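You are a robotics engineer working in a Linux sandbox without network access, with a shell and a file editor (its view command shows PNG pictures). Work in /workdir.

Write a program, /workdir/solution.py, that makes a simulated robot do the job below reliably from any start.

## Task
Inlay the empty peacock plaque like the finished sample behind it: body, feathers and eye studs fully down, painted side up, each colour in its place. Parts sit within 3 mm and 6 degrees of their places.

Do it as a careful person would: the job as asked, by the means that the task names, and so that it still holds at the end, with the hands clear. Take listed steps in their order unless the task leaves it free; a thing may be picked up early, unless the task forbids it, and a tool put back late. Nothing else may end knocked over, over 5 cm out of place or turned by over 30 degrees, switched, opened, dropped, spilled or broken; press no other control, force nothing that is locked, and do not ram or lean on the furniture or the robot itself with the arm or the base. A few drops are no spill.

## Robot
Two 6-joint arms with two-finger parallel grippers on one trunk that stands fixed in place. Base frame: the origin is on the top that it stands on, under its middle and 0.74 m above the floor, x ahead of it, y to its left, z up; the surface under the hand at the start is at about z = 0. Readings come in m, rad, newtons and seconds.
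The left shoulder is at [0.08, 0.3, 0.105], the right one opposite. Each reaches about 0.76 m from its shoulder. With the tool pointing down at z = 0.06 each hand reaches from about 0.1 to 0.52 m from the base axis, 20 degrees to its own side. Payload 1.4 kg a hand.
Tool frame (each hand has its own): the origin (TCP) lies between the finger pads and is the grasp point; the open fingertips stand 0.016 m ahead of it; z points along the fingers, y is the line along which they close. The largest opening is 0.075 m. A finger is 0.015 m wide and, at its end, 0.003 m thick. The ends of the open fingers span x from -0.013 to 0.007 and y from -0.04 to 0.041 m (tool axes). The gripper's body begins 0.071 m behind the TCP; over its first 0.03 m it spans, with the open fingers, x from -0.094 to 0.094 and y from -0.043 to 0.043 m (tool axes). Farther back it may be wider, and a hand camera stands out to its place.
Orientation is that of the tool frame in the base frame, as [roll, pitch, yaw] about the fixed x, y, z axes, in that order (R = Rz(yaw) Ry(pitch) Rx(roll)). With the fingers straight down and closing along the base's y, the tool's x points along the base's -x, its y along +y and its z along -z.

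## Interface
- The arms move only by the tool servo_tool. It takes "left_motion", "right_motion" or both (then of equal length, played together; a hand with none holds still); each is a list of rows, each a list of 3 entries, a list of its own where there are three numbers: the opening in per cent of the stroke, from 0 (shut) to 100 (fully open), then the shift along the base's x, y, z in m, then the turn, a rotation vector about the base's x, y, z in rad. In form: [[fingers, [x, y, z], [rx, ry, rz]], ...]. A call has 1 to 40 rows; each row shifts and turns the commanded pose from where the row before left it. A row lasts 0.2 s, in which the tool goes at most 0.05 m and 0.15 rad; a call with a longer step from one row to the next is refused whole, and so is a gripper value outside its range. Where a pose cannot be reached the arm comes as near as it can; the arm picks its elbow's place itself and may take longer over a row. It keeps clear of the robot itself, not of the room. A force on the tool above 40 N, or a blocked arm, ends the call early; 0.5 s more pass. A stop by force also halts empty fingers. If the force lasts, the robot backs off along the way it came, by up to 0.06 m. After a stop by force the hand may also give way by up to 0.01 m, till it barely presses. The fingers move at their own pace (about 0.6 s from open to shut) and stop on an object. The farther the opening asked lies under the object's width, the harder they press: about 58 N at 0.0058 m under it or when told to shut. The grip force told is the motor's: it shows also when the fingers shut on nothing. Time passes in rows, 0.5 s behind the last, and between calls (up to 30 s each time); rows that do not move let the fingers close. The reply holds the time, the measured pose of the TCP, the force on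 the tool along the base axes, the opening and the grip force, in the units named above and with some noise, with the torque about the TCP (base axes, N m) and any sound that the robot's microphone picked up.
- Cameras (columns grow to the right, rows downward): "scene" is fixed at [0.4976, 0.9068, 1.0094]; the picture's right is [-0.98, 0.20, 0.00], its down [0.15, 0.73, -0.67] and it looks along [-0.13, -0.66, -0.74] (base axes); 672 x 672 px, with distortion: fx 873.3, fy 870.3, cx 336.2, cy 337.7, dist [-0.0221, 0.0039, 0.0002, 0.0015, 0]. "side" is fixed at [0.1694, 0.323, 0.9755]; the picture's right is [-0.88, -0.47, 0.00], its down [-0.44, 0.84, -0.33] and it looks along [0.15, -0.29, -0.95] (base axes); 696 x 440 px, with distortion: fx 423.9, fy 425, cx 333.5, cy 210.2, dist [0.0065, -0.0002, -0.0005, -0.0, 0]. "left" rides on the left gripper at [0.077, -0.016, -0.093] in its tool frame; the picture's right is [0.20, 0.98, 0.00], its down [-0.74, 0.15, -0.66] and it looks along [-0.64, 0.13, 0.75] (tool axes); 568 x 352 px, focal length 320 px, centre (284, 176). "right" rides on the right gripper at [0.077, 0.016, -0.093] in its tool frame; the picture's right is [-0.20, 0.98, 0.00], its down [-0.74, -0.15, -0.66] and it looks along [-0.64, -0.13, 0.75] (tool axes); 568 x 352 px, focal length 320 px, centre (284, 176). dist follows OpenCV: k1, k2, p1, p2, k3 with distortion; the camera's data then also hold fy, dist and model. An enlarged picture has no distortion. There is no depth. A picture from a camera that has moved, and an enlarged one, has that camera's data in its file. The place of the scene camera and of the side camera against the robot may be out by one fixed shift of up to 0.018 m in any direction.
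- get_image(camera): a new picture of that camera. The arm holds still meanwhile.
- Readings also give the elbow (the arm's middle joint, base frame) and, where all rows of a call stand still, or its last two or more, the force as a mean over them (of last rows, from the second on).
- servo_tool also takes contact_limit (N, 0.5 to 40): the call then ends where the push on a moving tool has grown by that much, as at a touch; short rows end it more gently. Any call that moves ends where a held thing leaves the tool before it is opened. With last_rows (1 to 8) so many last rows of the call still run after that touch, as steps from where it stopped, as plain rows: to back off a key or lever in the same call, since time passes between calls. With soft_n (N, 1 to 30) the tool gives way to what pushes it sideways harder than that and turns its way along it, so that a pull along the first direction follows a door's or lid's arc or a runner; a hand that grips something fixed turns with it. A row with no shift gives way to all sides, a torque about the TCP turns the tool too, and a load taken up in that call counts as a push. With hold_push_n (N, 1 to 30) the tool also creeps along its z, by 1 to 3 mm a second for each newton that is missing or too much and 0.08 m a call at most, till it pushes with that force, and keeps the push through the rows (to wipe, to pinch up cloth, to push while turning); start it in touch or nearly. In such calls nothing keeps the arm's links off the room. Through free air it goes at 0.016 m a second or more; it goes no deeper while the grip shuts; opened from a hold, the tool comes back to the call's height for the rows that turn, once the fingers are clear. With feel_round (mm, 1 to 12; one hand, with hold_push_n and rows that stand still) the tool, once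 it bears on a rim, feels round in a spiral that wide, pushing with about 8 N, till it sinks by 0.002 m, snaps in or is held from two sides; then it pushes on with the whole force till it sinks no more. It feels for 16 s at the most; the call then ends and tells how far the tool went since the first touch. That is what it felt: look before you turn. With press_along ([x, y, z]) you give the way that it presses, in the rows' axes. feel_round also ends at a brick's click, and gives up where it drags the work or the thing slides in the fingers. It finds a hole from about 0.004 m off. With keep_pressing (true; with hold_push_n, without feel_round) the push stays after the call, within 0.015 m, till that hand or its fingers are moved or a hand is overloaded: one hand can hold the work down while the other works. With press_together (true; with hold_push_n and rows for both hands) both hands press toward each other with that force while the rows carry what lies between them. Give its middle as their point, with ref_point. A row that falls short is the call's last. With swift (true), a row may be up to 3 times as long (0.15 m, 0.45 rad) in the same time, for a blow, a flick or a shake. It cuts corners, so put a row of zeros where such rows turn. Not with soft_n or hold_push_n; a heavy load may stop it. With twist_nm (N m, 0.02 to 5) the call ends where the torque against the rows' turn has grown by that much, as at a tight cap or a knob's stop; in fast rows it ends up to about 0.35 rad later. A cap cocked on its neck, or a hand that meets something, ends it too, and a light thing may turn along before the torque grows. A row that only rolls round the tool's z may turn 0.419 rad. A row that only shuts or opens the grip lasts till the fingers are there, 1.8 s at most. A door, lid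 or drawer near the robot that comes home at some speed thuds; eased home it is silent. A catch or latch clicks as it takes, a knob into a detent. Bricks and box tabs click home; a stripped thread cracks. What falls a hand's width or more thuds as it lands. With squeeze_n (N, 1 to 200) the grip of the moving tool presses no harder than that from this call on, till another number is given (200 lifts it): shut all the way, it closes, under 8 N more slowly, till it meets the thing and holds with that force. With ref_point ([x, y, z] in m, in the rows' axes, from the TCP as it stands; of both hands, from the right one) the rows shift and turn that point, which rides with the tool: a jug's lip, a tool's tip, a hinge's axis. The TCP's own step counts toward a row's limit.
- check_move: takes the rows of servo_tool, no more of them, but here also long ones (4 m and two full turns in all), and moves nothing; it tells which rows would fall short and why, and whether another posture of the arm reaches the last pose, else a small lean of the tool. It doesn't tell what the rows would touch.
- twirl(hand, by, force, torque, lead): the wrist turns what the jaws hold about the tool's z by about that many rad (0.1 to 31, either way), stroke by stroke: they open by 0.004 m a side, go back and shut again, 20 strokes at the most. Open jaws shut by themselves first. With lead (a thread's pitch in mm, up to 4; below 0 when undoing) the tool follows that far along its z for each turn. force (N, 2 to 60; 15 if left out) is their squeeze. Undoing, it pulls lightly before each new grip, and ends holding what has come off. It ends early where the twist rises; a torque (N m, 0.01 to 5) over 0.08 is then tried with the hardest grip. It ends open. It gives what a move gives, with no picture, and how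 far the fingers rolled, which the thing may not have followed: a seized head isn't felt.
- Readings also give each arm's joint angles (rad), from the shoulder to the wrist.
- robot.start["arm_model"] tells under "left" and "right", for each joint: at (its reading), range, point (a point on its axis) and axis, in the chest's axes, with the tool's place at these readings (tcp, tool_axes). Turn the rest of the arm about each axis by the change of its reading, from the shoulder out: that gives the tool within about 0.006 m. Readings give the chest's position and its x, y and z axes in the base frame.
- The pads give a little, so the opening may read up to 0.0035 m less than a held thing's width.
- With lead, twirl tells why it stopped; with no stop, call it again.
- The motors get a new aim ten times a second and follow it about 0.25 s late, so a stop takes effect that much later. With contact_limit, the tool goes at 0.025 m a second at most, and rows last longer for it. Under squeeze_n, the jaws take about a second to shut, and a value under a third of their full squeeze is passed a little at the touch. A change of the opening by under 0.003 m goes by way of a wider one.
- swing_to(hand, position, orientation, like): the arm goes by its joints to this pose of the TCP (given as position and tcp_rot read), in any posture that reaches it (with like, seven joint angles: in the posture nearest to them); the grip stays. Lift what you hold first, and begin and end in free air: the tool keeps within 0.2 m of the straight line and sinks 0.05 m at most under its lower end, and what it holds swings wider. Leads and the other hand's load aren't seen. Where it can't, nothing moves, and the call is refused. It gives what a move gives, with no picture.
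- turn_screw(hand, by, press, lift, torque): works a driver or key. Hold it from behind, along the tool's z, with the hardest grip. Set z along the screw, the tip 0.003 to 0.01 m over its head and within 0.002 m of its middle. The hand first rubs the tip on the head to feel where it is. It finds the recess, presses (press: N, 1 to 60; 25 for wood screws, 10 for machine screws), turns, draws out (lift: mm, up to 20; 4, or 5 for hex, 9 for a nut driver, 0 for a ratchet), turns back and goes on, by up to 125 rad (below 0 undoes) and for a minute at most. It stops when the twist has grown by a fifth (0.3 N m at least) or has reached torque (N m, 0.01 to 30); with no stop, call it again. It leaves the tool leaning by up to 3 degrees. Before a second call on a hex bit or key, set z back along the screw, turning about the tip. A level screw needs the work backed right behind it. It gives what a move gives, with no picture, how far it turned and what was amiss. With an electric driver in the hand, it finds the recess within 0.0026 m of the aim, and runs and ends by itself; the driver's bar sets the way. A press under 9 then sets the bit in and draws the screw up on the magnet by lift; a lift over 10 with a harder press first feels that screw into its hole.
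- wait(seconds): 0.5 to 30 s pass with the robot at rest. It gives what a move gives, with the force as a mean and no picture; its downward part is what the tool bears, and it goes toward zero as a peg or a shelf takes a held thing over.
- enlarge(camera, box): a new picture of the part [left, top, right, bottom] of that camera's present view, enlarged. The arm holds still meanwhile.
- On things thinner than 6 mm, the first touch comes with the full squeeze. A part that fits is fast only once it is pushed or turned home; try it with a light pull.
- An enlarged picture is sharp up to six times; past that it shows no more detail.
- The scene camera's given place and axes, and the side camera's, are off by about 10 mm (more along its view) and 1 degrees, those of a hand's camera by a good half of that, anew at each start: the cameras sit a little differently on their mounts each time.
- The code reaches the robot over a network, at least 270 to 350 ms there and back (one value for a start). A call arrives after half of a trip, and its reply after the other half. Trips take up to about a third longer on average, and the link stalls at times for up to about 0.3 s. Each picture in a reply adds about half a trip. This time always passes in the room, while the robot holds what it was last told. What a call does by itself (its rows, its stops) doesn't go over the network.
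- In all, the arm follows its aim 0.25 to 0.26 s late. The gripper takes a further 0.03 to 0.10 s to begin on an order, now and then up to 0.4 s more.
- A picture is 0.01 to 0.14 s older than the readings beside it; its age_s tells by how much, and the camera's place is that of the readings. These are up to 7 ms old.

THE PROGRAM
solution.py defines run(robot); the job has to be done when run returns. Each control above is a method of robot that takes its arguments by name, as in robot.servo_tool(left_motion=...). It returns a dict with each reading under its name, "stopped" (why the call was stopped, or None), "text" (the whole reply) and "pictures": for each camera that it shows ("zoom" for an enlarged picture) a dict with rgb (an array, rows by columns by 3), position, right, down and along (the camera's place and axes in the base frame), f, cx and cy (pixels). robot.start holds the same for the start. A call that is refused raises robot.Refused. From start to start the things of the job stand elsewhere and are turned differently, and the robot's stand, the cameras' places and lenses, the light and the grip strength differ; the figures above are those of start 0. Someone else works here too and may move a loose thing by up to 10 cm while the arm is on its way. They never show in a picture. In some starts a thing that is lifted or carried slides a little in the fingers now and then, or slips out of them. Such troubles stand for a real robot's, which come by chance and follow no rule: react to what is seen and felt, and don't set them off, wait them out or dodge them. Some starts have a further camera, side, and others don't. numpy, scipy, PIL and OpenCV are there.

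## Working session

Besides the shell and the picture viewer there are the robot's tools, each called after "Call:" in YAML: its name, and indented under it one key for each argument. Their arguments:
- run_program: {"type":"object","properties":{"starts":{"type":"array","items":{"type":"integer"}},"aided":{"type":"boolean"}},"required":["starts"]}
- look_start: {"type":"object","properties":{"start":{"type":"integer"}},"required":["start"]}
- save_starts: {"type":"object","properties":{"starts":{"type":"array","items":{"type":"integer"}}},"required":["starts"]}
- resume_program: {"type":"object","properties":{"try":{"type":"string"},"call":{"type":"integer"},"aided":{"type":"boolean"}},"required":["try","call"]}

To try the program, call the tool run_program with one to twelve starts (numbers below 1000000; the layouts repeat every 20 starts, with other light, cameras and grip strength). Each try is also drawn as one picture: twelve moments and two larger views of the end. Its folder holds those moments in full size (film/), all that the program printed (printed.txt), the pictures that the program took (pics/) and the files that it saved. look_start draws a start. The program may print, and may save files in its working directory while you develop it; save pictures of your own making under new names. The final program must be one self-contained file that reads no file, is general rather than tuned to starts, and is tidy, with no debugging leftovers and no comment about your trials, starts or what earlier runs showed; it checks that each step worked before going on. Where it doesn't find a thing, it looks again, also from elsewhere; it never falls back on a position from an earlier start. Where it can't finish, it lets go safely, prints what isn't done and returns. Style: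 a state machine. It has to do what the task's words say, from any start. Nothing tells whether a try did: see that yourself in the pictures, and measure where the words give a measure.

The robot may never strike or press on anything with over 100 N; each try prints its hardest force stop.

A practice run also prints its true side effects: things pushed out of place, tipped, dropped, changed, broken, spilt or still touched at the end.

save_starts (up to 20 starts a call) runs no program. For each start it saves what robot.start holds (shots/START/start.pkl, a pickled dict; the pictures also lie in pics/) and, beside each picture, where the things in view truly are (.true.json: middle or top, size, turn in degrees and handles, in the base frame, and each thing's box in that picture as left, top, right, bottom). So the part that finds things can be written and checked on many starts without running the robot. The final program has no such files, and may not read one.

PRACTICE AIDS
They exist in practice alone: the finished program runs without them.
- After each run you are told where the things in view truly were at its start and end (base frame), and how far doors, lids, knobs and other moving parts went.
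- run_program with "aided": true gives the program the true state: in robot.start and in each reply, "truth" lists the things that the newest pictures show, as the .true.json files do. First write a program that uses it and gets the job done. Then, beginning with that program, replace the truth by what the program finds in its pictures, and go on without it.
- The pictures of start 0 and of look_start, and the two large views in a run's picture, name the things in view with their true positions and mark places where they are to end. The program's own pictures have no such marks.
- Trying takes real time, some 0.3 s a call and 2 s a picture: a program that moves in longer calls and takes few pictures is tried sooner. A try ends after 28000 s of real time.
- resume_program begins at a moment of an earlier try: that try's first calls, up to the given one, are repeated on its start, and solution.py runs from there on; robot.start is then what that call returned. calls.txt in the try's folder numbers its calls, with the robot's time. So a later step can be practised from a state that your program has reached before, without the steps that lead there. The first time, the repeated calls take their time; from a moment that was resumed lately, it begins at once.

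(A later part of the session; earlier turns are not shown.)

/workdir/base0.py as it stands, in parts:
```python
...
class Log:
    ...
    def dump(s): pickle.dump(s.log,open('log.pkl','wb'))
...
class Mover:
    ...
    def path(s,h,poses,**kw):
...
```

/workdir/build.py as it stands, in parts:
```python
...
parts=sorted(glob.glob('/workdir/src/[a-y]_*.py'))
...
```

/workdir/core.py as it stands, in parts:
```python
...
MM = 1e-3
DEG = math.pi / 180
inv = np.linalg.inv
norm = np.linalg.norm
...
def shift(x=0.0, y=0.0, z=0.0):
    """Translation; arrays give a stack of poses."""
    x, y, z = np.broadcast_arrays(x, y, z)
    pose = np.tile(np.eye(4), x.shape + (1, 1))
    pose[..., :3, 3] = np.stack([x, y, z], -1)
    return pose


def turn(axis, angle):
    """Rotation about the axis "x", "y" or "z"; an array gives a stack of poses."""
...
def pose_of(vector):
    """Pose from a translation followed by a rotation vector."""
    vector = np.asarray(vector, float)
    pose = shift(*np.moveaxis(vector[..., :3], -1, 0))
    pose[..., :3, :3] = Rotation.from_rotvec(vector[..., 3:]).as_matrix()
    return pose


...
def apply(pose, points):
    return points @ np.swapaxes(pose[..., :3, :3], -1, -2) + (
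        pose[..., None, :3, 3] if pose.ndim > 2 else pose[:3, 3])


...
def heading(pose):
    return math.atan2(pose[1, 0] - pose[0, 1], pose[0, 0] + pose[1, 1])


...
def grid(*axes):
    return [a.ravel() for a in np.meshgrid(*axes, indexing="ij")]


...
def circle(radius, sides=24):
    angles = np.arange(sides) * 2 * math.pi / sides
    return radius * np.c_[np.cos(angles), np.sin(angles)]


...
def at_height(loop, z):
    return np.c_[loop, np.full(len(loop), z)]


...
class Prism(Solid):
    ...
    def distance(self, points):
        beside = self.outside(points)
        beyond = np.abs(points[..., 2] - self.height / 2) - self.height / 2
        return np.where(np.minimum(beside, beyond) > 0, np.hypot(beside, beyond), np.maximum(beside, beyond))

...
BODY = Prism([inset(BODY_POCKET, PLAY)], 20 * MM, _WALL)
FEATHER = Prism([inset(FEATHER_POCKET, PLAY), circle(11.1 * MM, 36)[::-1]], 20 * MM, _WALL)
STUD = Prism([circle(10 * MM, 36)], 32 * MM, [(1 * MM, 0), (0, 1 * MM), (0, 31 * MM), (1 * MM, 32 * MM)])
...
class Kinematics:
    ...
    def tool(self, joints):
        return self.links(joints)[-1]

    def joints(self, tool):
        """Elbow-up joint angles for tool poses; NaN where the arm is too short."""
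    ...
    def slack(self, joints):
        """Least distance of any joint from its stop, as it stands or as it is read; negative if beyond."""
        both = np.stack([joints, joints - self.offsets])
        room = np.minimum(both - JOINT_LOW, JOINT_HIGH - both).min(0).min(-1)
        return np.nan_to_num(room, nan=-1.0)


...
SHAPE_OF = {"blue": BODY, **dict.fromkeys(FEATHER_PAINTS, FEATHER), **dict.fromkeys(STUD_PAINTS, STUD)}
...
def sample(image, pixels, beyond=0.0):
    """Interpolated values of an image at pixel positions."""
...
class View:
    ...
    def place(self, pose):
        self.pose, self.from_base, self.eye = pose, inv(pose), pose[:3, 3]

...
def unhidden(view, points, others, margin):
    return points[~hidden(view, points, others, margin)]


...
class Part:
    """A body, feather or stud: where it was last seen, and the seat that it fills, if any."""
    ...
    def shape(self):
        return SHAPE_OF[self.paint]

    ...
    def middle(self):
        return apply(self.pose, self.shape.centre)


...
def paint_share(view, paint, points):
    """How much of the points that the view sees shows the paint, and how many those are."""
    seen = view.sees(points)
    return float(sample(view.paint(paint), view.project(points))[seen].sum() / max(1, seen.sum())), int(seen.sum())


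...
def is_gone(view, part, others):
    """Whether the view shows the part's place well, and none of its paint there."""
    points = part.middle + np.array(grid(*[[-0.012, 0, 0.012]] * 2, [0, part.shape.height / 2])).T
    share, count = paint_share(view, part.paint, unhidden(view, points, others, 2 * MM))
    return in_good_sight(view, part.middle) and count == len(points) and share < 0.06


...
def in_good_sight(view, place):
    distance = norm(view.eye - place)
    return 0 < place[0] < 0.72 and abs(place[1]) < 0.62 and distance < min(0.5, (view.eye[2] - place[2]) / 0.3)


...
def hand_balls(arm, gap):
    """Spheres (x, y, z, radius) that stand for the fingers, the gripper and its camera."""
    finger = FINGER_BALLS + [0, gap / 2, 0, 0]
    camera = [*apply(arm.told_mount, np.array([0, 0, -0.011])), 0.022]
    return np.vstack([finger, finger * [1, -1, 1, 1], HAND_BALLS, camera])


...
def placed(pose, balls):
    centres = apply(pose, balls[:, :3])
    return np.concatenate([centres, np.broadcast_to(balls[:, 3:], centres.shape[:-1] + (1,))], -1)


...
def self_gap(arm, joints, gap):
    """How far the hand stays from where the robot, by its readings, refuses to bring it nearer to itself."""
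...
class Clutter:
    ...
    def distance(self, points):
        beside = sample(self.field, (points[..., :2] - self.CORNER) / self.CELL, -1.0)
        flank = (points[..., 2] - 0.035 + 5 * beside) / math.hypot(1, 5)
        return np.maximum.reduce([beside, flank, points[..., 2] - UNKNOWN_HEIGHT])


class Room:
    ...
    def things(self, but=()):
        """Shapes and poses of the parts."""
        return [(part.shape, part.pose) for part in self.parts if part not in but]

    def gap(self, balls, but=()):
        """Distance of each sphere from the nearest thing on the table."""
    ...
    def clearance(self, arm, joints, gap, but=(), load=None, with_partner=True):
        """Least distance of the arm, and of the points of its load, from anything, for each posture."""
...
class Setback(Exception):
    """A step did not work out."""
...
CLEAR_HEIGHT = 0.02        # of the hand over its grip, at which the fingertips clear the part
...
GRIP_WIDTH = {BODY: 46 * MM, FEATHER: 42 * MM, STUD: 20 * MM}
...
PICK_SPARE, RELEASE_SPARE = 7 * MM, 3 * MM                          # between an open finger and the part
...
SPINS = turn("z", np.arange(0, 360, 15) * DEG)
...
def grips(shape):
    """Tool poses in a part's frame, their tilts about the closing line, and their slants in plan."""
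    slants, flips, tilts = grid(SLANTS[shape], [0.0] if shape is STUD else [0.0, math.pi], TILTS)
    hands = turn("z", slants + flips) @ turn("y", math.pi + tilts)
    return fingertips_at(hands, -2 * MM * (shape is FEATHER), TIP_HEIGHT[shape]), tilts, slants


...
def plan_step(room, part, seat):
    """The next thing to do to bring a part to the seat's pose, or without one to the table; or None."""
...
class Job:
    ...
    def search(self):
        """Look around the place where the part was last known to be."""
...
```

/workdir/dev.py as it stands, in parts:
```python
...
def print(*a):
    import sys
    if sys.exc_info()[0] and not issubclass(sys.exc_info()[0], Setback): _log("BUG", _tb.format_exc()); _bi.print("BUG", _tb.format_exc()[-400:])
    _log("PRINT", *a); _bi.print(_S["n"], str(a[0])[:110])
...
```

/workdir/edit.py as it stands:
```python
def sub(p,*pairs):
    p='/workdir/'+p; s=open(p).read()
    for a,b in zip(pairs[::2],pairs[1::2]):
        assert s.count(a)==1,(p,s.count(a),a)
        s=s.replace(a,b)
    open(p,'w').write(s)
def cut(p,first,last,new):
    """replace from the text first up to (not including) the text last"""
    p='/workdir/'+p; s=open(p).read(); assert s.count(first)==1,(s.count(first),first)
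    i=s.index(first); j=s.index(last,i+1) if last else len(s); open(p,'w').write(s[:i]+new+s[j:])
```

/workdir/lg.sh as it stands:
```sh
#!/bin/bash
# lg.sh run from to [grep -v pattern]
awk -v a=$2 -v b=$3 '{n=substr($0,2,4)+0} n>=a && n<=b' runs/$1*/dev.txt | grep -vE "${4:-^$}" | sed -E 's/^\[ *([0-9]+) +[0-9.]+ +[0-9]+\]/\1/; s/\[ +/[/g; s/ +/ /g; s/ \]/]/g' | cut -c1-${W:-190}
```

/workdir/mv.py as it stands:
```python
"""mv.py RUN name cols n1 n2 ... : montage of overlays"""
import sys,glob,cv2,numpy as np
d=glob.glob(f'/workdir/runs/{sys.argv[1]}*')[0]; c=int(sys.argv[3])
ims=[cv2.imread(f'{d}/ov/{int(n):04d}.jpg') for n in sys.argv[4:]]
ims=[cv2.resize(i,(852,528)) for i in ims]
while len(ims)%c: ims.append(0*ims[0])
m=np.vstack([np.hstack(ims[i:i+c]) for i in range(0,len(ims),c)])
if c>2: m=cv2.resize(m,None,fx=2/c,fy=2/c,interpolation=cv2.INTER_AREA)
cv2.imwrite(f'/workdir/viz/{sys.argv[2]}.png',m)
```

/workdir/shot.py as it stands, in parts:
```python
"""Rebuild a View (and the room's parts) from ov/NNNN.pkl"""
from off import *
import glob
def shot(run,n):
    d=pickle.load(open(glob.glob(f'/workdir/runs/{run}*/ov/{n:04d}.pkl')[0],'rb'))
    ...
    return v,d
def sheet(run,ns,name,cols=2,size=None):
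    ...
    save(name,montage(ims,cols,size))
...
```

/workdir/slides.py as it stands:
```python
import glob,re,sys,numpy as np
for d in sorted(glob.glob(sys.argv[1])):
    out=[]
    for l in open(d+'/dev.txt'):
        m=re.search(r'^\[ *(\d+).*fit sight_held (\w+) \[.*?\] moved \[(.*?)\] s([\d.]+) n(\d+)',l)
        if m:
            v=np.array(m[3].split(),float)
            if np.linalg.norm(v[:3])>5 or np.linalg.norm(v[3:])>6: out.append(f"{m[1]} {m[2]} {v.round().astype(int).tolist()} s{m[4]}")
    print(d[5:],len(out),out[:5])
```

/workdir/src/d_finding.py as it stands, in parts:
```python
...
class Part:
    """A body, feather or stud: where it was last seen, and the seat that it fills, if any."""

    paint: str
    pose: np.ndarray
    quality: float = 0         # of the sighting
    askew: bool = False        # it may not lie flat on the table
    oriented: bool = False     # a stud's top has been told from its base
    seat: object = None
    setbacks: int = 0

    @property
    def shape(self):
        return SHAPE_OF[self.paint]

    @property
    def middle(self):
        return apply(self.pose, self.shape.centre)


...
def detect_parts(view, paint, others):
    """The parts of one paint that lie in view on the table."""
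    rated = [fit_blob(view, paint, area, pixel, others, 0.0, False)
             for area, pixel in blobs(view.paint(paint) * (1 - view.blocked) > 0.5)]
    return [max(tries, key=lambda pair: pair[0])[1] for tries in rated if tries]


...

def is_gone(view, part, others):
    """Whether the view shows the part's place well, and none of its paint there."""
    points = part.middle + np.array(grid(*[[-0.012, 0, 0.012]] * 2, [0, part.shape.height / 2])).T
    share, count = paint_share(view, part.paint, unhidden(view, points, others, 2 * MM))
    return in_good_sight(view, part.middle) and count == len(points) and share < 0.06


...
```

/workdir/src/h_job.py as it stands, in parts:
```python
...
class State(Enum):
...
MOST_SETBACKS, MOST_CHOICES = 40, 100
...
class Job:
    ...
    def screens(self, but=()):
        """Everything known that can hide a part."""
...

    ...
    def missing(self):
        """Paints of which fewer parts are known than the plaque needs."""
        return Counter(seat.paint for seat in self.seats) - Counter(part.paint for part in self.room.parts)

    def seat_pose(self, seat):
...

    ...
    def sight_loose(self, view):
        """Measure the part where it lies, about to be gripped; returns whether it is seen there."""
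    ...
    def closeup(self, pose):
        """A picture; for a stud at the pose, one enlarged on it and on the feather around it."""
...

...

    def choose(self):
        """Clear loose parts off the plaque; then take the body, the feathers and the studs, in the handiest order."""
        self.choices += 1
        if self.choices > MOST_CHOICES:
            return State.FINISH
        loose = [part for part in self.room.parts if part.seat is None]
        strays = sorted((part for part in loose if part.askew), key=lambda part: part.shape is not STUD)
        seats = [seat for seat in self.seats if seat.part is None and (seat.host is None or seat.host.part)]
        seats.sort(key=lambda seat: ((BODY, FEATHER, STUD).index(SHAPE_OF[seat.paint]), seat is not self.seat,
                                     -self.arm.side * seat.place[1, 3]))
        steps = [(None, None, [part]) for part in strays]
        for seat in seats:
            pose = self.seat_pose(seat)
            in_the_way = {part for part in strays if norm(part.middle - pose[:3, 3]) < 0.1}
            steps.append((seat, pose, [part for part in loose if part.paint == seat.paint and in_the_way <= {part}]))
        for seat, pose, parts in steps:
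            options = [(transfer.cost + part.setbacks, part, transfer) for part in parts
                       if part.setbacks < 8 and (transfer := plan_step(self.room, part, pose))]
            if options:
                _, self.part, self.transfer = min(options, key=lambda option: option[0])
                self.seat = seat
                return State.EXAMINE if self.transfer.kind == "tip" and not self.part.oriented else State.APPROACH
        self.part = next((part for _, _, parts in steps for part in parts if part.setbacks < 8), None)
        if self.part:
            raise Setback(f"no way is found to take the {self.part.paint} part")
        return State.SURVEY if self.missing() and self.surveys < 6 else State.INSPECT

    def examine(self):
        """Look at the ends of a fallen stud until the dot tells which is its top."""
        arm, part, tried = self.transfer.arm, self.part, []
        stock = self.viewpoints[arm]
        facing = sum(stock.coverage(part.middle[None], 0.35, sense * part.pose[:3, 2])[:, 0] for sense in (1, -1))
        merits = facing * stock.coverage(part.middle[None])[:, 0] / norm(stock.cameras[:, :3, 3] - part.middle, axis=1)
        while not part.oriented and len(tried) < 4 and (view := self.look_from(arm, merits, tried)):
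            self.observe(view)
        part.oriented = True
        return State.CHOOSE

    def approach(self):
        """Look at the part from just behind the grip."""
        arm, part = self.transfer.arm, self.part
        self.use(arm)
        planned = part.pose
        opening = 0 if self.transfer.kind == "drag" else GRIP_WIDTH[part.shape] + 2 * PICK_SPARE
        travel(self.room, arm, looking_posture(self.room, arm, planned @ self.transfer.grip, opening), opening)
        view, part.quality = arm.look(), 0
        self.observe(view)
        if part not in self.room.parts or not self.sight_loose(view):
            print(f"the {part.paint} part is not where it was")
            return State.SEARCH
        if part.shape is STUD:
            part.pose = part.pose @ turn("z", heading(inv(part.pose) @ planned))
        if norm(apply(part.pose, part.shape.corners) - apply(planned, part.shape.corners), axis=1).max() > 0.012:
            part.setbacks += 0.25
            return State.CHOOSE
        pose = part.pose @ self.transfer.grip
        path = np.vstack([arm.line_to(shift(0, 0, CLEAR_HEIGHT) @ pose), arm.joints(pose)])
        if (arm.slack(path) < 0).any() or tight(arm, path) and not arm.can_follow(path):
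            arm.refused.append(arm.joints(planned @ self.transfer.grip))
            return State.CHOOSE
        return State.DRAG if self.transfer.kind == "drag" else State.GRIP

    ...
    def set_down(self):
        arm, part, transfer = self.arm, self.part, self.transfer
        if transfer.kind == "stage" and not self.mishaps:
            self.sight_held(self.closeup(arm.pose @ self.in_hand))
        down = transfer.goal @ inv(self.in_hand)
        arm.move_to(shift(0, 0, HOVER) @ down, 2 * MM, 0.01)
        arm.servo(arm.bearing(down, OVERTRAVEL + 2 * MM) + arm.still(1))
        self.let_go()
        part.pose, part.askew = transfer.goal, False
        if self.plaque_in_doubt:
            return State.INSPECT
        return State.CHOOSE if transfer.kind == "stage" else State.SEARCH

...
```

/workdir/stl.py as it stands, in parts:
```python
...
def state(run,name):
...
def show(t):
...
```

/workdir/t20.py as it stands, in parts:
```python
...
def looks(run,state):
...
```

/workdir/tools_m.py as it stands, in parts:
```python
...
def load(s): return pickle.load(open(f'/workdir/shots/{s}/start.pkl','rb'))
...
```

```bash
cd /workdir && W=220 ./lg.sh 028_start303 58 78 "det " && python3 mv.py 028_start303 g303a 2 62 67
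```

```text
58 servo l 35 g100 [-253.9 397.6 -52.3] [-103.7 15.5 238.4] -> [246. 367.3 109.3] F [0.8 0.9 0.4] gap 75.0 
59 look l x1.0 q [41. -18. 36. -16. -10. 92.]
59 STATE CHOOSE missing {} known 13
59 STATE APPROACH the body blue at [585.2 -129.6 0. -0.3 -0. 1.7] stage right tilt 50 cost 7.4 goal [458.5 -385. 0. 0. 0. 0.]
60 servo l 15 g100 [-11. 56.4 191.7] [61.1 -16. -84.8] -> [233.4 422.2 299.8] F [-1.2 0.1 -5.5] gap 75.0 
61 servo r 13 g80 [299.2 287. -243.] [-0.8 -7. 71.1] -> [551.3 -140.9 78.2] F [0.2 0.1 0.7] gap 60.0 
62 look r x1.0 q [14. 23. 11. -85. 17. 16.]
62 fit sight_loose blue [590.2 -130.8 -1.6 -1. 2.7 7.5] moved [0.2 0.2 0.3 -0.4 0.7 -0.2] s0.60 n116
62 STATE GRIP 
63 servo r 10 g80 [40. 30. -24.4] [-1.4 3.4 6.6] -> [590.9 -109.8 49.3] F [-1.1 -0.9 -0.5] gap 60.0 
64 servo r 8 g80 [0.4 -0.9 3.6] [0.1 -0.2 -0.4] -> [590.5 -110.8 52.] F [-2.6 -0.5 -0.4] gap 60.0 
65 servo r 5 g80 [1.1 -0. -18.2] [0. -0.3 -0.1] -> [593.5 -109.6 39.6] F [1. 0.1 1.1] gap 60.0 
66 servo r 7 g80 [0. 0. 0.] [-0. -0. -0.] -> [592.2 -109.5 34.1] F [0.8 -0.5 0.2] gap 60.0 
67 look r x1.0 q [15. 39. -6. -79. 20. 20.]
67 fit sight_loose blue [590.2 -130.8 -1.6 -1. 2.7 7.5] moved [0. 0. 0. 0. -0. 0.] s0.00 n0
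68 servo r 3 g0 [0. 0. 0.] [0. 0. 0.] -> [592.8 -110. 34.2] F [1. 0.7 -0.2] gap 45.3 {'squeeze_n': 30.0} 
69 servo r 4 g0 [-0.2 -0.1 20.] [0. -0. 0.] -> [591.1 -110.5 49.5] F [-0.2 -0.5 -1.] gap 45.3 
69 STATE CARRY 
70 servo r 3 g0 [-0.4 -0.1 36.3] [0. -0. -0.] -> [591. -110.5 84.8] F [-0.6 0.3 -1.3] gap 45.3 
71 servo r 14 g0 [-122.8 -265.8 -6.8] [-0.3 -2.4 -7.1] -> [470.8 -374.7 83.4] F [2.1 -1. 0.7] gap 45.3 
72 servo r 12 g0 [-2.2 -1.8 -42.5] [0.2 0.2 -0.1] -> [465.3 -376.4 40.6] F [-0.7 -0.5 0.5] gap 45.3 
73 servo r 8 g0 [2.7 -0.1 0.2] [-0.3 0. -0.1] -> [470.4 -378.5 42.9] F [1.1 -0.6 0.3] gap 45.3 
74 servo r 8 g0 [-1.1 1.2 -1.2] [0.1 0.3 0.] -> [467.4 -376.4 39.1] F [-0.2 0.5 -0.9] gap 45.3 
74 STATE SET_DOWN 
75 look r x1.0 q [-22. 14. 28. -76. 40. 47.]
75 fit sight_held blue [455.6 -386.7 7.6 1. -2.1 0.7] moved [-1.6 -1.7 0.7 1. -2.4 0.7] s0.90 n112
76 servo r 9 g0 [4.1 2.3 -1.9] [-1. 2. -0.6] -> [472.3 -374.4 38.3] F [0.4 -0.7 -1.2] gap 45.3 
77 servo r 7 g0 [-5.5 1.2 -14.1] [0.2 1.6 -0.3] -> [468.6 -374.2 28.6] F [0.7 -0.3 1.9] gap 45.3 
78 servo r 2 g0 [1.1 -0.9 3.4] [-0.1 -0.5 0.1] -> [468.3 -374.9 29.3] F [3.3 -1.9 0.4] gap 45.3 
```

View /workdir/viz/g303a.png

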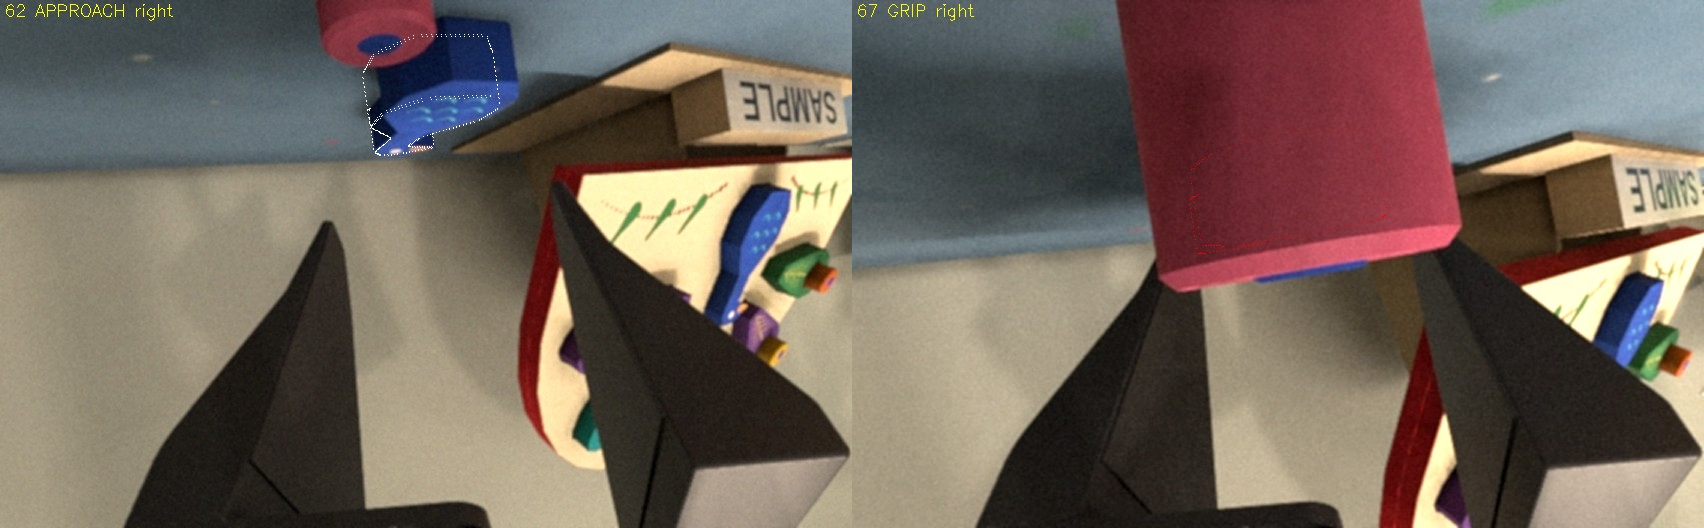

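```bash
cd /workdir && cat > t55.py <<'E'
from t20 import *
from multiprocessing import Pool
runs=[r[5:] for g in ('024','025','026','028') for r in sorted(glob.glob(f'runs/{g}*'))]
def one(run):
    out=[]
    for n in looks(run,'GRIP'):
        v,d=shot(run,n)
        me=[p for p in d['parts'] if p[3]][0]; part=Part(me[0],me[1])
        others=[(SHAPE_OF[p[0]],p[1]) for p in d['parts'] if not p[3]]
        points = part.middle + np.array(grid(*[[-0.012, 0, 0.012]] * 2, [0, part.shape.height / 2])).T
        out.append((run,n,part.shape is STUD,is_gone(v,part,others),*paint_share(v,me[0],unhidden(v,points,others,2*MM)),in_good_sight(v,part.middle)))
    return out
if __name__=='__main__':
    with Pool(2) as p: res=sum(p.map(one,runs),[])
    for s in (0,1):
        a=np.array([r[3:] for r in res if r[2]==s],float)
        print(len(a),'gone',a[:,0].sum(),'share',np.percentile(a[:,1],[0,1,5,50]),'count',np.percentile(a[:,2],[0,1,5,25,50,75]),'sight',a[:,3].mean())
E
python3 t55.py
```

```text
178 gone 0.0 share [0.   0.56 0.65 0.78] count [ 0.    7.62 18.   18.   18.   18.  ] sight 0.9943820224719101
214 gone 0.0 share [0.13 0.17 0.19 0.35] count [10. 14. 14. 15. 17. 17.] sight 0.9626168224299065
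```

```bash
cd /workdir && python3 - <<'E'
from edit import sub,cut
sub('src/d_finding.py','''def is_gone(view, part, others):
    """Whether the view shows the part's place well, and none of its paint there."""''','''def is_gone(view, part, others, shown=1.0):
    """Whether the view shows that share of the part's place well, and none of its paint there."""''',
'and count == len(points) and share < 0.06','and count >= shown * len(points) and share < 0.06')
sub('src/h_job.py','''        planned = part.pose
        if self.sight_loose(self.closeup(planned)) and part.pose[:3, 2] @ planned[:3, 2] < 0:
''','''        planned, view = part.pose, self.closeup(part.pose)
        if not self.sight_loose(view) and is_gone(view, part, self.screens([part]), 0.7):
            raise Setback("the part is not between the fingers")
        if part.pose[:3, 2] @ planned[:3, 2] < 0:
''')
E
python3 build.py final
cat > t56.py <<'E'
"""feasibility after a random move of one loose part"""
from stl import *
import os,sys,re,time
from multiprocessing import Pool
best={}
for r in sorted(glob.glob('runs/0[12]*/st')):
    run=r.split('/')[1]
    if int(run[:3])<19 or run.startswith('026'): continue
    if len(glob.glob(r+'/*CHOOSE*'))>10: best[int(run.split('start')[1])%20]=run
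def first(run):
    return sorted(os.path.basename(f) for f in glob.glob(f'runs/{run}/st/*CHOOSE*'))[0]
def moved(job,rng):
    room=job.room
    while True:
        part=room.parts[rng.integers(len(room.parts))]
        a=rng.uniform(0,2*math.pi); d=rng.uniform(.04,.1)
        m=part.middle*[1,1,0]
        pose=shift(d*math.cos(a),d*math.sin(a))@shift(*m)@turn('z',rng.uniform(-.3,.3))@shift(*-m)@part.pose
        pts=apply(pose,np.vstack([part.shape.points[::3],part.shape.centre]))
        pts[:,2]=.006
        if room.gap(np.c_[pts,np.zeros(len(pts))],[part]).min()>3*MM and pts[:,0].max()<.67 and pts[:,0].min()>.05: return part,pose
def one(item):
    k,run=item; job=state(run,first(run)); rng=np.random.default_rng(k); out=[]
    for _ in range(int(sys.argv[1])):
        part,pose=moved(job,rng); old=part.pose; part.pose=pose
        seats=[job.plaque@s.place for s in job.seats if s.paint==part.paint]
        ok=any(plan_step(job.room,part,s) for s in seats); alone=ok
        if not ok:
            allp=job.room.parts; job.room.parts=[part]
            alone=any(plan_step(job.room,part,s) for s in seats); job.room.parts=allp
        out.append((run,job.room.parts.index(part),part.paint,pose,ok,alone)); part.pose=old
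    return out
if __name__=='__main__':
    print(sorted(best))
    with Pool(2) as p: res=sum(p.map(one,best.items(),1),[])
    pickle.dump(res,open('moves0.pkl','wb'))
    print(len(res),'blocked',sum(not r[4] for r in res),'even alone',sum(not r[5] for r in res))
    for r in res:
        if not r[4]: print(r[0],r[1],r[2],(apply(r[3],SHAPE_OF[r[2]].centre)[:2]*1e3).round(),round(heading(r[3])/DEG),'alone ok' if r[5] else 'NEVER')
E
time python3 t56.py 25
```

```text
[0, 2, 3, 4, 5, 7, 8, 9, 10, 11, 12, 13, 14, 15, 16, 17, 18]
425 blocked 12 even alone 10
020_start150 5 orange [  63. -231.] 11 NEVER
020_start150 6 yellow [ 463. -462.] 14 NEVER
020_start151 0 blue [ 476. -179.] -9 alone ok
028_start307 8 blue [ 609. -174.] -46 NEVER
028_start307 8 blue [ 619. -111.] -37 NEVER
025_start232 5 orange [613. -48.] 7 NEVER
025_start235 14 pink [473. 617.] 82 NEVER
025_start236 12 green [ 100. -196.] -100 NEVER
025_start236 12 green [  91. -211.] -101 NEVER
028_start303 0 blue [589. -73.] 15 alone ok
028_start303 0 blue [567. -73.] -12 NEVER
028_start309 11 orange [ 109. -269.] 12 NEVER
real	6m8.906s
user	11m54.112s
sys	0m7.906s
```

```bash
cd /workdir && cat > t57.py <<'E'
from t56 import *
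res=pickle.load(open('moves0.pkl','rb'))
for r in res:
    if r[4]: continue
    job=state(r[0],first(r[0])); room=job.room; part=room.parts[r[1]]; part.pose=r[3]
    print(r[0],r[2],(part.middle[:2]*1e3).round(),round(heading(r[3])/DEG),'sample',(room.sample[0][1][:2,3]*1e3).round(),'plaque',(job.plaque[:2,3]*1e3).round())
    hands,tilts,slants=grips(part.shape); sides=SPINS if part.shape is STUD else SPINS[:1]
    tools=((part.pose@sides)[:,None]@hands).reshape(-1,4,4); op=GRIP_WIDTH[part.shape]+2*PICK_SPARE
    for arm in room.arms:
        q=arm.joints(shift(0,0,4*MM)@tools); sl=np.minimum(arm.slack(q),arm.slack(arm.joints(shift(0,0,CLEAR_HEIGHT)@tools)))
        ok=sl>.05
        if not ok.any(): print('   ',arm.name,'no reach; best slack',sl.max().round(3)); continue
        g=room.clearance(arm,q[ok],op,[part],with_partner=False); i=g.argmax(); qq=q[ok][i][None]
        b=placed(arm.tool(qq),hand_balls(arm,op))[0]
        why={'self':self_gap(arm,qq,op)[0]+7*MM,'clutter':(room.clutter.distance(b[:,:3])-b[:,3]).min(),'wall':(.71-b[:,0]-b[:,3]).min(),'table':(b[:,2]-b[:,3]).min()}
        for nm,L in (('jig',room.jig),('sample',room.sample),('robot',room.robot),('parts',room.things([part]))):
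            why[nm]=min((s.distance(apply(inv(p),b[:,:3]))-b[:,3]).min() for s,p in L)
        print('   ',arm.name,ok.sum(),'reachable; best gap',(g.max()*1e3).round(1),{k:round(float(v)*1e3,1) for k,v in why.items() if v<.005})
E
python3 t57.py 1
```

```text
020_start150 orange [  63. -231.] 11 sample [631.  -7.] plaque [320. -23.]
    left 43 reachable; best gap -21.9 {'self': -21.9, 'clutter': 4.7}
    right 94 reachable; best gap -27.3 {'self': -27.3, 'clutter': -10.1, 'robot': -27.3}
020_start150 yellow [ 463. -462.] 14 sample [631.  -7.] plaque [320. -23.]
    left no reach; best slack -1.0
    right 126 reachable; best gap 1.7 {'clutter': 1.7}
020_start151 blue [ 476. -179.] -9 sample [659.  34.] plaque [330.  78.]
    left 3 reachable; best gap -1.3 {'jig': 5.0, 'parts': -1.3}
    right 28 reachable; best gap 0.5 {'parts': 0.5}
028_start307 blue [ 609. -174.] -46 sample [628.  55.] plaque [317.  28.]
    left no reach; best slack -1.0
    right 7 reachable; best gap -10.1 {'sample': -10.1}
028_start307 blue [ 619. -111.] -37 sample [628.  55.] plaque [317.  28.]
    left 1 reachable; best gap -42.5 {'table': 4.0, 'jig': -15.0, 'sample': -42.5}
    right 4 reachable; best gap -32.4 {'table': 4.1, 'jig': -14.9, 'sample': -32.4}
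025_start232 orange [613. -48.] 7 sample [628.  91.] plaque [318.  80.]
    left 4 reachable; best gap -35.0 {'jig': -2.1, 'sample': -35.0}
    right 12 reachable; best gap -25.1 {'sample': -25.1}
025_start235 pink [473. 617.] 82 sample [ 593. -106.] plaque [271. -21.]
    left no reach; best slack -1.0
    right no reach; best slack -1.0
025_start236 green [ 100. -196.] -100 sample [632. 127.] plaque [315.  39.]
    left 18 reachable; best gap -16.1 {'self': -16.1, 'clutter': -4.7}
    right 28 reachable; best gap -15.4 {'self': -15.4, 'clutter': -8.7, 'robot': -14.5}
025_start236 green [  91. -211.] -101 sample [632. 127.] plaque [315.  39.]
    left 15 reachable; best gap -13.7 {'self': -11.8, 'clutter': -8.5}
    right 24 reachable; best gap -24.5 {'self': -24.5, 'clutter': -6.6, 'robot': -4.2}
028_start303 blue [589. -73.] 15 sample [646.  77.] plaque [322.  75.]
    left 2 reachable; best gap -22.1 {'jig': -11.5, 'sample': -22.1}
    right 11 reachable; best gap 2.8 {'sample': 2.8}
028_start303 blue [567. -73.] -12 sample [646.  77.] plaque [322.  75.]
    left 4 reachable; best gap -6.4 {'jig': -0.1, 'sample': -6.4}
    right 9 reachable; best gap -0.5 {'sample': -0.5}
028_start309 orange [ 109. -269.] 12 sample [625. 244.] plaque [304. 129.]
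    left 24 reachable; best gap -11.0 {'self': -11.0}
    right 89 reachable; best gap -1.6 {'self': -1.6, 'robot': -1.4}
```

```bash
cd /workdir && for f in runs/0{19,2[0-8]}*/dev.txt; do m=$(grep -o "known [0-9]*" $f | awk '{print $2}' | sort -n | tail -1); [ "${m:-0}" -gt 13 ] && echo $f $m; done; grep -n " det " runs/025_start235/dev.txt | awk '{ $1=""; print }' | grep -E "\[ *[0-9.]+ +(5[3-9][0-9]|6[0-9][0-9])\." | cut -c1-140 | head; cat > t58.py <<'E'
from stl import *
import os
for r in sorted(glob.glob('runs/02[0-8]*/st')):
    run=r.split('/')[1]
    fs=sorted(glob.glob(r+'/*FINISH*'))
    if not fs: continue
    job=state(run,os.path.basename(fs[-1]))
    extra=[(p.paint,(p.middle*1e3).round().tolist(),round(p.quality)) for p in job.room.parts if p.seat is None]
    if extra: print(run,extra)
E
python3 t58.py
```

```text
runs/025_start214/dev.txt 14
runs/025_start228/dev.txt 14
runs/025_start235/dev.txt 15
runs/026_start214/dev.txt 14
runs/026_start238/dev.txt 15
runs/028_start302/dev.txt 14
runs/028_start303/dev.txt 14
runs/028_start305/dev.txt 14
 56 150.2 215] det pink [559.5 553.2 0.2 -0.1 -0.2 0. ] q28
020_start162 [('pink', [370.0, -283.0, 15.0], 135), ('teal', [134.0, 287.0, 9.0], 134)]
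022_start162 [('pink', [371.0, -280.0, 14.0], 116), ('orange', [483.0, -252.0, 17.0], 91), ('teal', [130.0, 289.0, 8.0], 165), ('pink', [435.0, -299.0, 15.0], 144), ('orange', [224.0, -349.0, 17.0], 152), ('yellow', [478.0, -368.0, 15.0], 132), ('yellow', [281.0, -320.0, 17.0], 159)]
025_start214 [('pink', [567.0, 624.0, 10.0], 20)]
025_start228 [('teal', [156.0, 343.0, 10.0], 47)]
025_start235 [('pink', [559.0, 553.0, 16.0], 28), ('pink', [522.0, 540.0, 10.0], 28)]
026_start214 [('pink', [567.0, 625.0, 10.0], 19)]
026_start238 [('pink', [679.0, 612.0, 10.0], 22), ('pink', [575.0, 571.0, 10.0], 23)]
028_start302 [('purple', [258.0, 314.0, 9.0], 37)]
```

```bash
cd /workdir && cat > t59.py <<'E'
from t20 import *
from multiprocessing import Pool
runs=[r[5:] for g in ('024','025','026','028') for r in sorted(glob.glob(f'runs/{g}*'))]
def one(run):
    out=[];cur=None
    for l in open(f'runs/{run}/dev.txt'):
        m=re.search(r'^\[ *(\d+).* det (\w+) \[(.*?)\] q(\d+) ?(askew)?',l)
        if not m or m[5]: continue
        n=int(m[1])
        if cur!=n: v,d=shot(run,n); cur=n
        x=np.array(m[3].split(),float); pose=pose_of(np.r_[x[:3]*1e-3,x[3:]*DEG]); shape=SHAPE_OF[m[2]]
        mid=apply(pose,shape.centre)
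        ring=at_height(circle(shape.radius+.01,24)+mid[:2],0)
        others=[(SHAPE_OF[p[0]],p[1]) for p in d['parts']]+[(shape,pose)]
        out.append((run,n,m[2],(mid[:2]*1e3).round().tolist(),int(m[4]),*paint_share(v,'table',ring),*paint_share(v,'table',unhidden(v,ring,others,2*MM))))
    return out
if __name__=='__main__':
    with Pool(2) as p: res=sum(p.map(one,runs),[])
    print(len(res),np.percentile([r[5] for r in res],[0,.5,1,2,5,50]))
    for r in sorted(res,key=lambda r:r[5])[:24]: print(r[:5],np.round(r[5:],2))
    print([ (r[0],r[1],r[3],round(r[5],2)) for r in res if r[3][1]>525])
E
time python3 t59.py
```

```text
1769 [0.   0.   0.39 0.53 0.64 0.85]
('025_start214', 48, 'pink', [567.0, 624.0], 20) [ 0. 24.  0. 20.]
('025_start235', 56, 'pink', [559.0, 553.0], 28) [ 0. 15.  0. 15.]
('026_start214', 48, 'pink', [567.0, 625.0], 19) [ 0. 24.  0. 20.]
('026_start238', 48, 'pink', [576.0, 621.0], 16) [ 0. 24.  0. 20.]
('026_start238', 48, 'pink', [651.0, 548.0], 29) [ 0. 24.  0. 19.]
('026_start238', 730, 'pink', [612.0, 603.0], 38) [ 0. 24.  0. 18.]
('026_start238', 896, 'pink', [593.0, 604.0], 21) [ 0. 24.  0. 17.]
('026_start238', 935, 'pink', [653.0, 610.0], 26) [ 0. 24.  0. 20.]
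('026_start238', 986, 'pink', [679.0, 612.0], 22) [ 0. 24.  0.  9.]
('026_start238', 999, 'pink', [575.0, 571.0], 23) [ 0. 20.  0. 16.]
('026_start236', 59, 'pink', [496.0, -302.0], 67) [ 0.08 13.    1.    1.  ]
('025_start236', 59, 'pink', [496.0, -301.0], 68) [ 0.1 14.   1.   1. ]
('026_start238', 937, 'orange', [21.0, -416.0], 43) [ 0.17 24.    0.51  8.  ]
('025_start235', 58, 'pink', [522.0, 540.0], 28) [ 0.23 12.    0.31  9.  ]
('026_start238', 836, 'orange', [29.0, -390.0], 140) [ 0.24 17.    0.31 13.  ]
('026_start238', 795, 'orange', [30.0, -389.0], 136) [ 0.35 19.    0.36 14.  ]
('026_start238', 782, 'orange', [29.0, -394.0], 48) [ 0.35 24.    0.44 19.  ]
('024_start144', 43, 'blue', [426.0, -57.0], 135) [0.39 8.   0.39 8.  ]
('028_start305', 55, 'orange', [541.0, -207.0], 25) [ 0.39 11.    1.    3.  ]
('025_start228', 56, 'purple', [347.0, -192.0], 124) [0.43 7.   1.   2.  ]
('026_start238', 827, 'orange', [27.0, -390.0], 134) [ 0.45 24.    0.54 20.  ]
('026_start238', 707, 'orange', [31.0, -390.0], 138) [ 0.46 24.    0.54 20.  ]
('026_start238', 290, 'pink', [403.0, -384.0], 66) [ 0.46 24.    0.61 18.  ]
('026_start238', 698, 'orange', [28.0, -387.0], 127) [ 0.46 24.    0.55 20.  ]
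[('025_start214', 48, [567.0, 624.0], 0.0), ('025_start235', 56, [559.0, 553.0], 0.0), ('025_start235', 58, [522.0, 540.0], 0.23), ('026_start214', 48, [567.0, 625.0], 0.0), ('026_start238', 48, [576.0, 621.0], 0.0), ('026_start238', 48, [651.0, 548.0], 0.0), ('026_start238', 730, [612.0, 603.0], 0.0), ('026_start238', 896, [593.0, 604.0], 0.0), ('026_start238', 935, [653.0, 610.0], 0.0), ('026_start238', 986, [679.0, 612.0], 0.0), ('026_start238', 999, [575.0, 571.0], 0.0)]
real	0m15.881s
user	0m24.535s
sys	0m3.087s
```

```bash
cd /workdir && python3 - <<'E'
from edit import sub,cut
sub('src/d_finding.py','''    return [max(tries, key=lambda pair: pair[0])[1] for tries in rated if tries]
''','''    parts = [max(tries, key=lambda pair: pair[0])[1] for tries in rated if tries]
    return [part for part in parts if has_table_around(view, part, others)]


def has_table_around(view, part, others):
    """Whether bare table shows around a part, as far as the view tells; a printed likeness has none."""
    ring = at_height(circle(part.shape.radius + 0.01) + part.middle[:2], 0)
    share, count = paint_share(view, "table", unhidden(view, ring, [*others, (part.shape, part.pose)], 2 * MM))
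    return share > 0.15 or count < 6
''','''    setbacks: int = 0

''','''    setbacks: float = 0

    @property
    def given_up(self):
        return self.setbacks >= 8 and self.seat is None

''')
sub('src/h_job.py','''        """Paints of which fewer parts are known than the plaque needs."""
        return Counter(seat.paint for seat in self.seats) - Counter(part.paint for part in self.room.parts)
''','''        """Paints of which fewer usable parts are known than the plaque needs."""
        known = Counter(part.paint for part in self.room.parts if not part.given_up)
        return Counter(seat.paint for seat in self.seats) - known
''')
cut('src/h_job.py','    def choose(self):','    def examine(self):','''    def open_steps(self):
        """What may be done next, best first: a seat, its pose and the parts for it, or parts to move to the table.

        Loose parts are cleared off the plaque first. Then come the body, the feathers and the studs,
        in the handiest order, and last the parts that may be in the way of those.
        """
        loose = [part for part in self.room.parts if part.seat is None]
        strays = sorted((part for part in loose if part.askew), key=lambda part: part.shape is not STUD)
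        seats = [seat for seat in self.seats if seat.part is None and (seat.host is None or seat.host.part)]
        seats.sort(key=lambda seat: ((BODY, FEATHER, STUD).index(SHAPE_OF[seat.paint]), seat is not self.seat,
                                     -self.arm.side * seat.place[1, 3]))
        steps = [(None, None, [part]) for part in strays]
        for seat in seats:
            pose = self.seat_pose(seat)
            in_the_way = {part for part in strays if norm(part.middle - pose[:3, 3]) < 0.1}
            steps.append((seat, pose, [part for part in loose if part.paint == seat.paint and in_the_way <= {part}]))
        wanted = [part for _, _, parts in steps for part in parts if not part.given_up]
        beside = [part for part in loose if part not in wanted
                  and any(norm(part.middle - other.middle) < other.shape.radius + 0.04 for other in wanted)]
        return [(seat, pose, [part for part in parts if not part.given_up])
                for seat, pose, parts in steps + [(None, None, beside)]]

    def choose(self):
        """Take the first open step for which there is a way."""
        self.choices += 1
        if self.choices > MOST_CHOICES:
            return State.FINISH
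        steps = self.open_steps()
        for seat, pose, parts in steps:
            options = [(transfer.cost + part.setbacks, part, transfer) for part in parts
                       if (transfer := plan_step(self.room, part, pose))]
            if options:
                _, self.part, self.transfer = min(options, key=lambda option: option[0])
                self.seat = seat
                return State.EXAMINE if self.transfer.kind == "tip" and not self.part.oriented else State.APPROACH
        self.part = next((part for _, _, parts in steps for part in parts), None)
        if self.part:
            raise Setback(f"no way is found to take the {self.part.paint} part")
        return State.SURVEY if self.missing() and self.surveys < 6 else State.INSPECT

''')
E
python3 build.py final && python3 unused.py; python3 slides.py 'runs/02[458]*' | cut -c1-260
```

```text
never loaded: [('survey', 1878), ('choose', 1915), ('examine', 1933), ('approach', 1944), ('drag', 1976), ('unhook', 1988), ('carry', 2024), ('set_down', 2033), ('align', 2055), ('insert', 2080), ('release', 2106), ('check', 2110), ('search', 2135), ('recover', 2150), ('abandon', 2175), ('inspect', 2193), ('finish', 2240), ('_', 556)]
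hides {'eye', 'margin'}
long lines []
[]
024_start140 0 []
024_start144 0 []
024_start147 0 []
024_start182 0 []
025_start205 0 []
025_start214 0 []
025_start228 7 ['259 teal [-6, 1, -3, 1, 12, -2] s0.69', '259 teal [5, 0, 2, -1, -14, 0] s0.82', '259 teal [11, 0, 4, -1, -28, 0] s0.88', '259 teal [-6, 1, -7, 0, 17, 0] s0.44', '259 teal [-4, 1, 3, 1, 12, -2] s0.72']
025_start232 0 []
025_start233 0 []
025_start235 0 []
025_start236 0 []
025_start238 0 []
028_start302 0 []
028_start303 0 []
028_start304 0 []
028_start305 5 ['451 orange [5, 1, 0, 2, -6, 0] s0.43', '451 orange [1, -3, -1, -6, 5, 0] s0.60', '451 orange [1, 0, 6, 0, 0, 0] s0.70', '451 orange [5, 1, 5, 2, -5, 0] s0.39', '451 orange [0, 0, -5, -1, -1, 0] s0.08']
028_start307 0 []
028_start309 0 []
```

```bash
cd /workdir && python3 - <<'E'
from edit import sub,cut
sub('src/d_finding.py','''    seat: object = None
    setbacks''','''    staged: bool = False       # the robot has put it on a free place of the table
    seat: object = None
    setbacks''')
sub('src/h_job.py','beside = [part for part in loose if part not in wanted\n','beside = [part for part in loose if part not in wanted and not part.staged\n',
'part.pose, part.askew = transfer.goal, False','part.pose, part.askew, part.staged = transfer.goal, False, True')
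E
python3 build.py dev.py && cat > t60.py <<'E'
from stl import *
import os
run='028_start309'
fs=sorted(os.path.basename(f) for f in glob.glob(f'runs/{run}/st/*CHOOSE*'))
job=state(run,fs[0]); room=job.room
f=[p for p in room.parts if p.shape is FEATHER]; st=[p for p in room.parts if p.shape is STUD]
me=min(f,key=lambda p:norm(p.middle[:2]-[.34,-.12]))
room.parts=[me]+st[:2]
st[0].pose=me.pose@shift(0,.0325); st[1].pose=me.pose@shift(0,-.0325)
for p in st: p.pose[:3,:3]=np.eye(3)
job.seats=[s for s in job.seats if s.paint==me.paint][:1]
for _ in range(3):
    s=job.choose(); print(s,job.seat and job.seat.name,job.part.paint,show(job.transfer))
    job.part.pose=job.transfer.goal; job.part.staged=True
E
python3 t60.py
```

```text
State.APPROACH feather 2 purple drag right tilt 5 cost 4.8 goal [300. -98.  -1.  -0.   0. -48.]
State.APPROACH feather 2 purple seat left tilt 8 cost 0.4 goal [380. 213.  20.   0.   0.  48.]
State.APPROACH feather 2 purple seat left tilt 0 cost 0.1 goal [380. 213.  20.   0.   0.  48.]
```

```bash
cd /workdir && cat > t60.py <<'E'
from stl import *
import os
run='028_start309'
fs=sorted(os.path.basename(f) for f in glob.glob(f'runs/{run}/st/*CHOOSE*'))
job=state(run,fs[0]); room=job.room
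me=[p for p in room.parts if p.shape is BODY][0]; st=[p for p in room.parts if p.shape is STUD]
me.pose=shift(.42,-.17)
room.parts=[me]+st[:2]
st[0].pose=me.pose@shift(0,.034); st[1].pose=me.pose@shift(0,-.034)
job.seats=[s for s in job.seats if s.paint==me.paint][:1]
for _ in range(3):
    s=job.choose(); print(s,job.seat and job.seat.name,job.part.paint,show(job.transfer))
    job.part.pose=job.transfer.goal; job.part.staged=True
E
python3 t60.py
```

```text
State.APPROACH None yellow stage right tilt 0 cost 6.1 goal [ 345. -145.    0.    0.    0.  -45.]
State.APPROACH None pink stage right tilt 0 cost 6.1 goal [180.  65.   0.   0.   0. -15.]
State.APPROACH the body blue seat right tilt 16 cost 1.6 goal [276. 129.  20.   0.   0.   0.]
```

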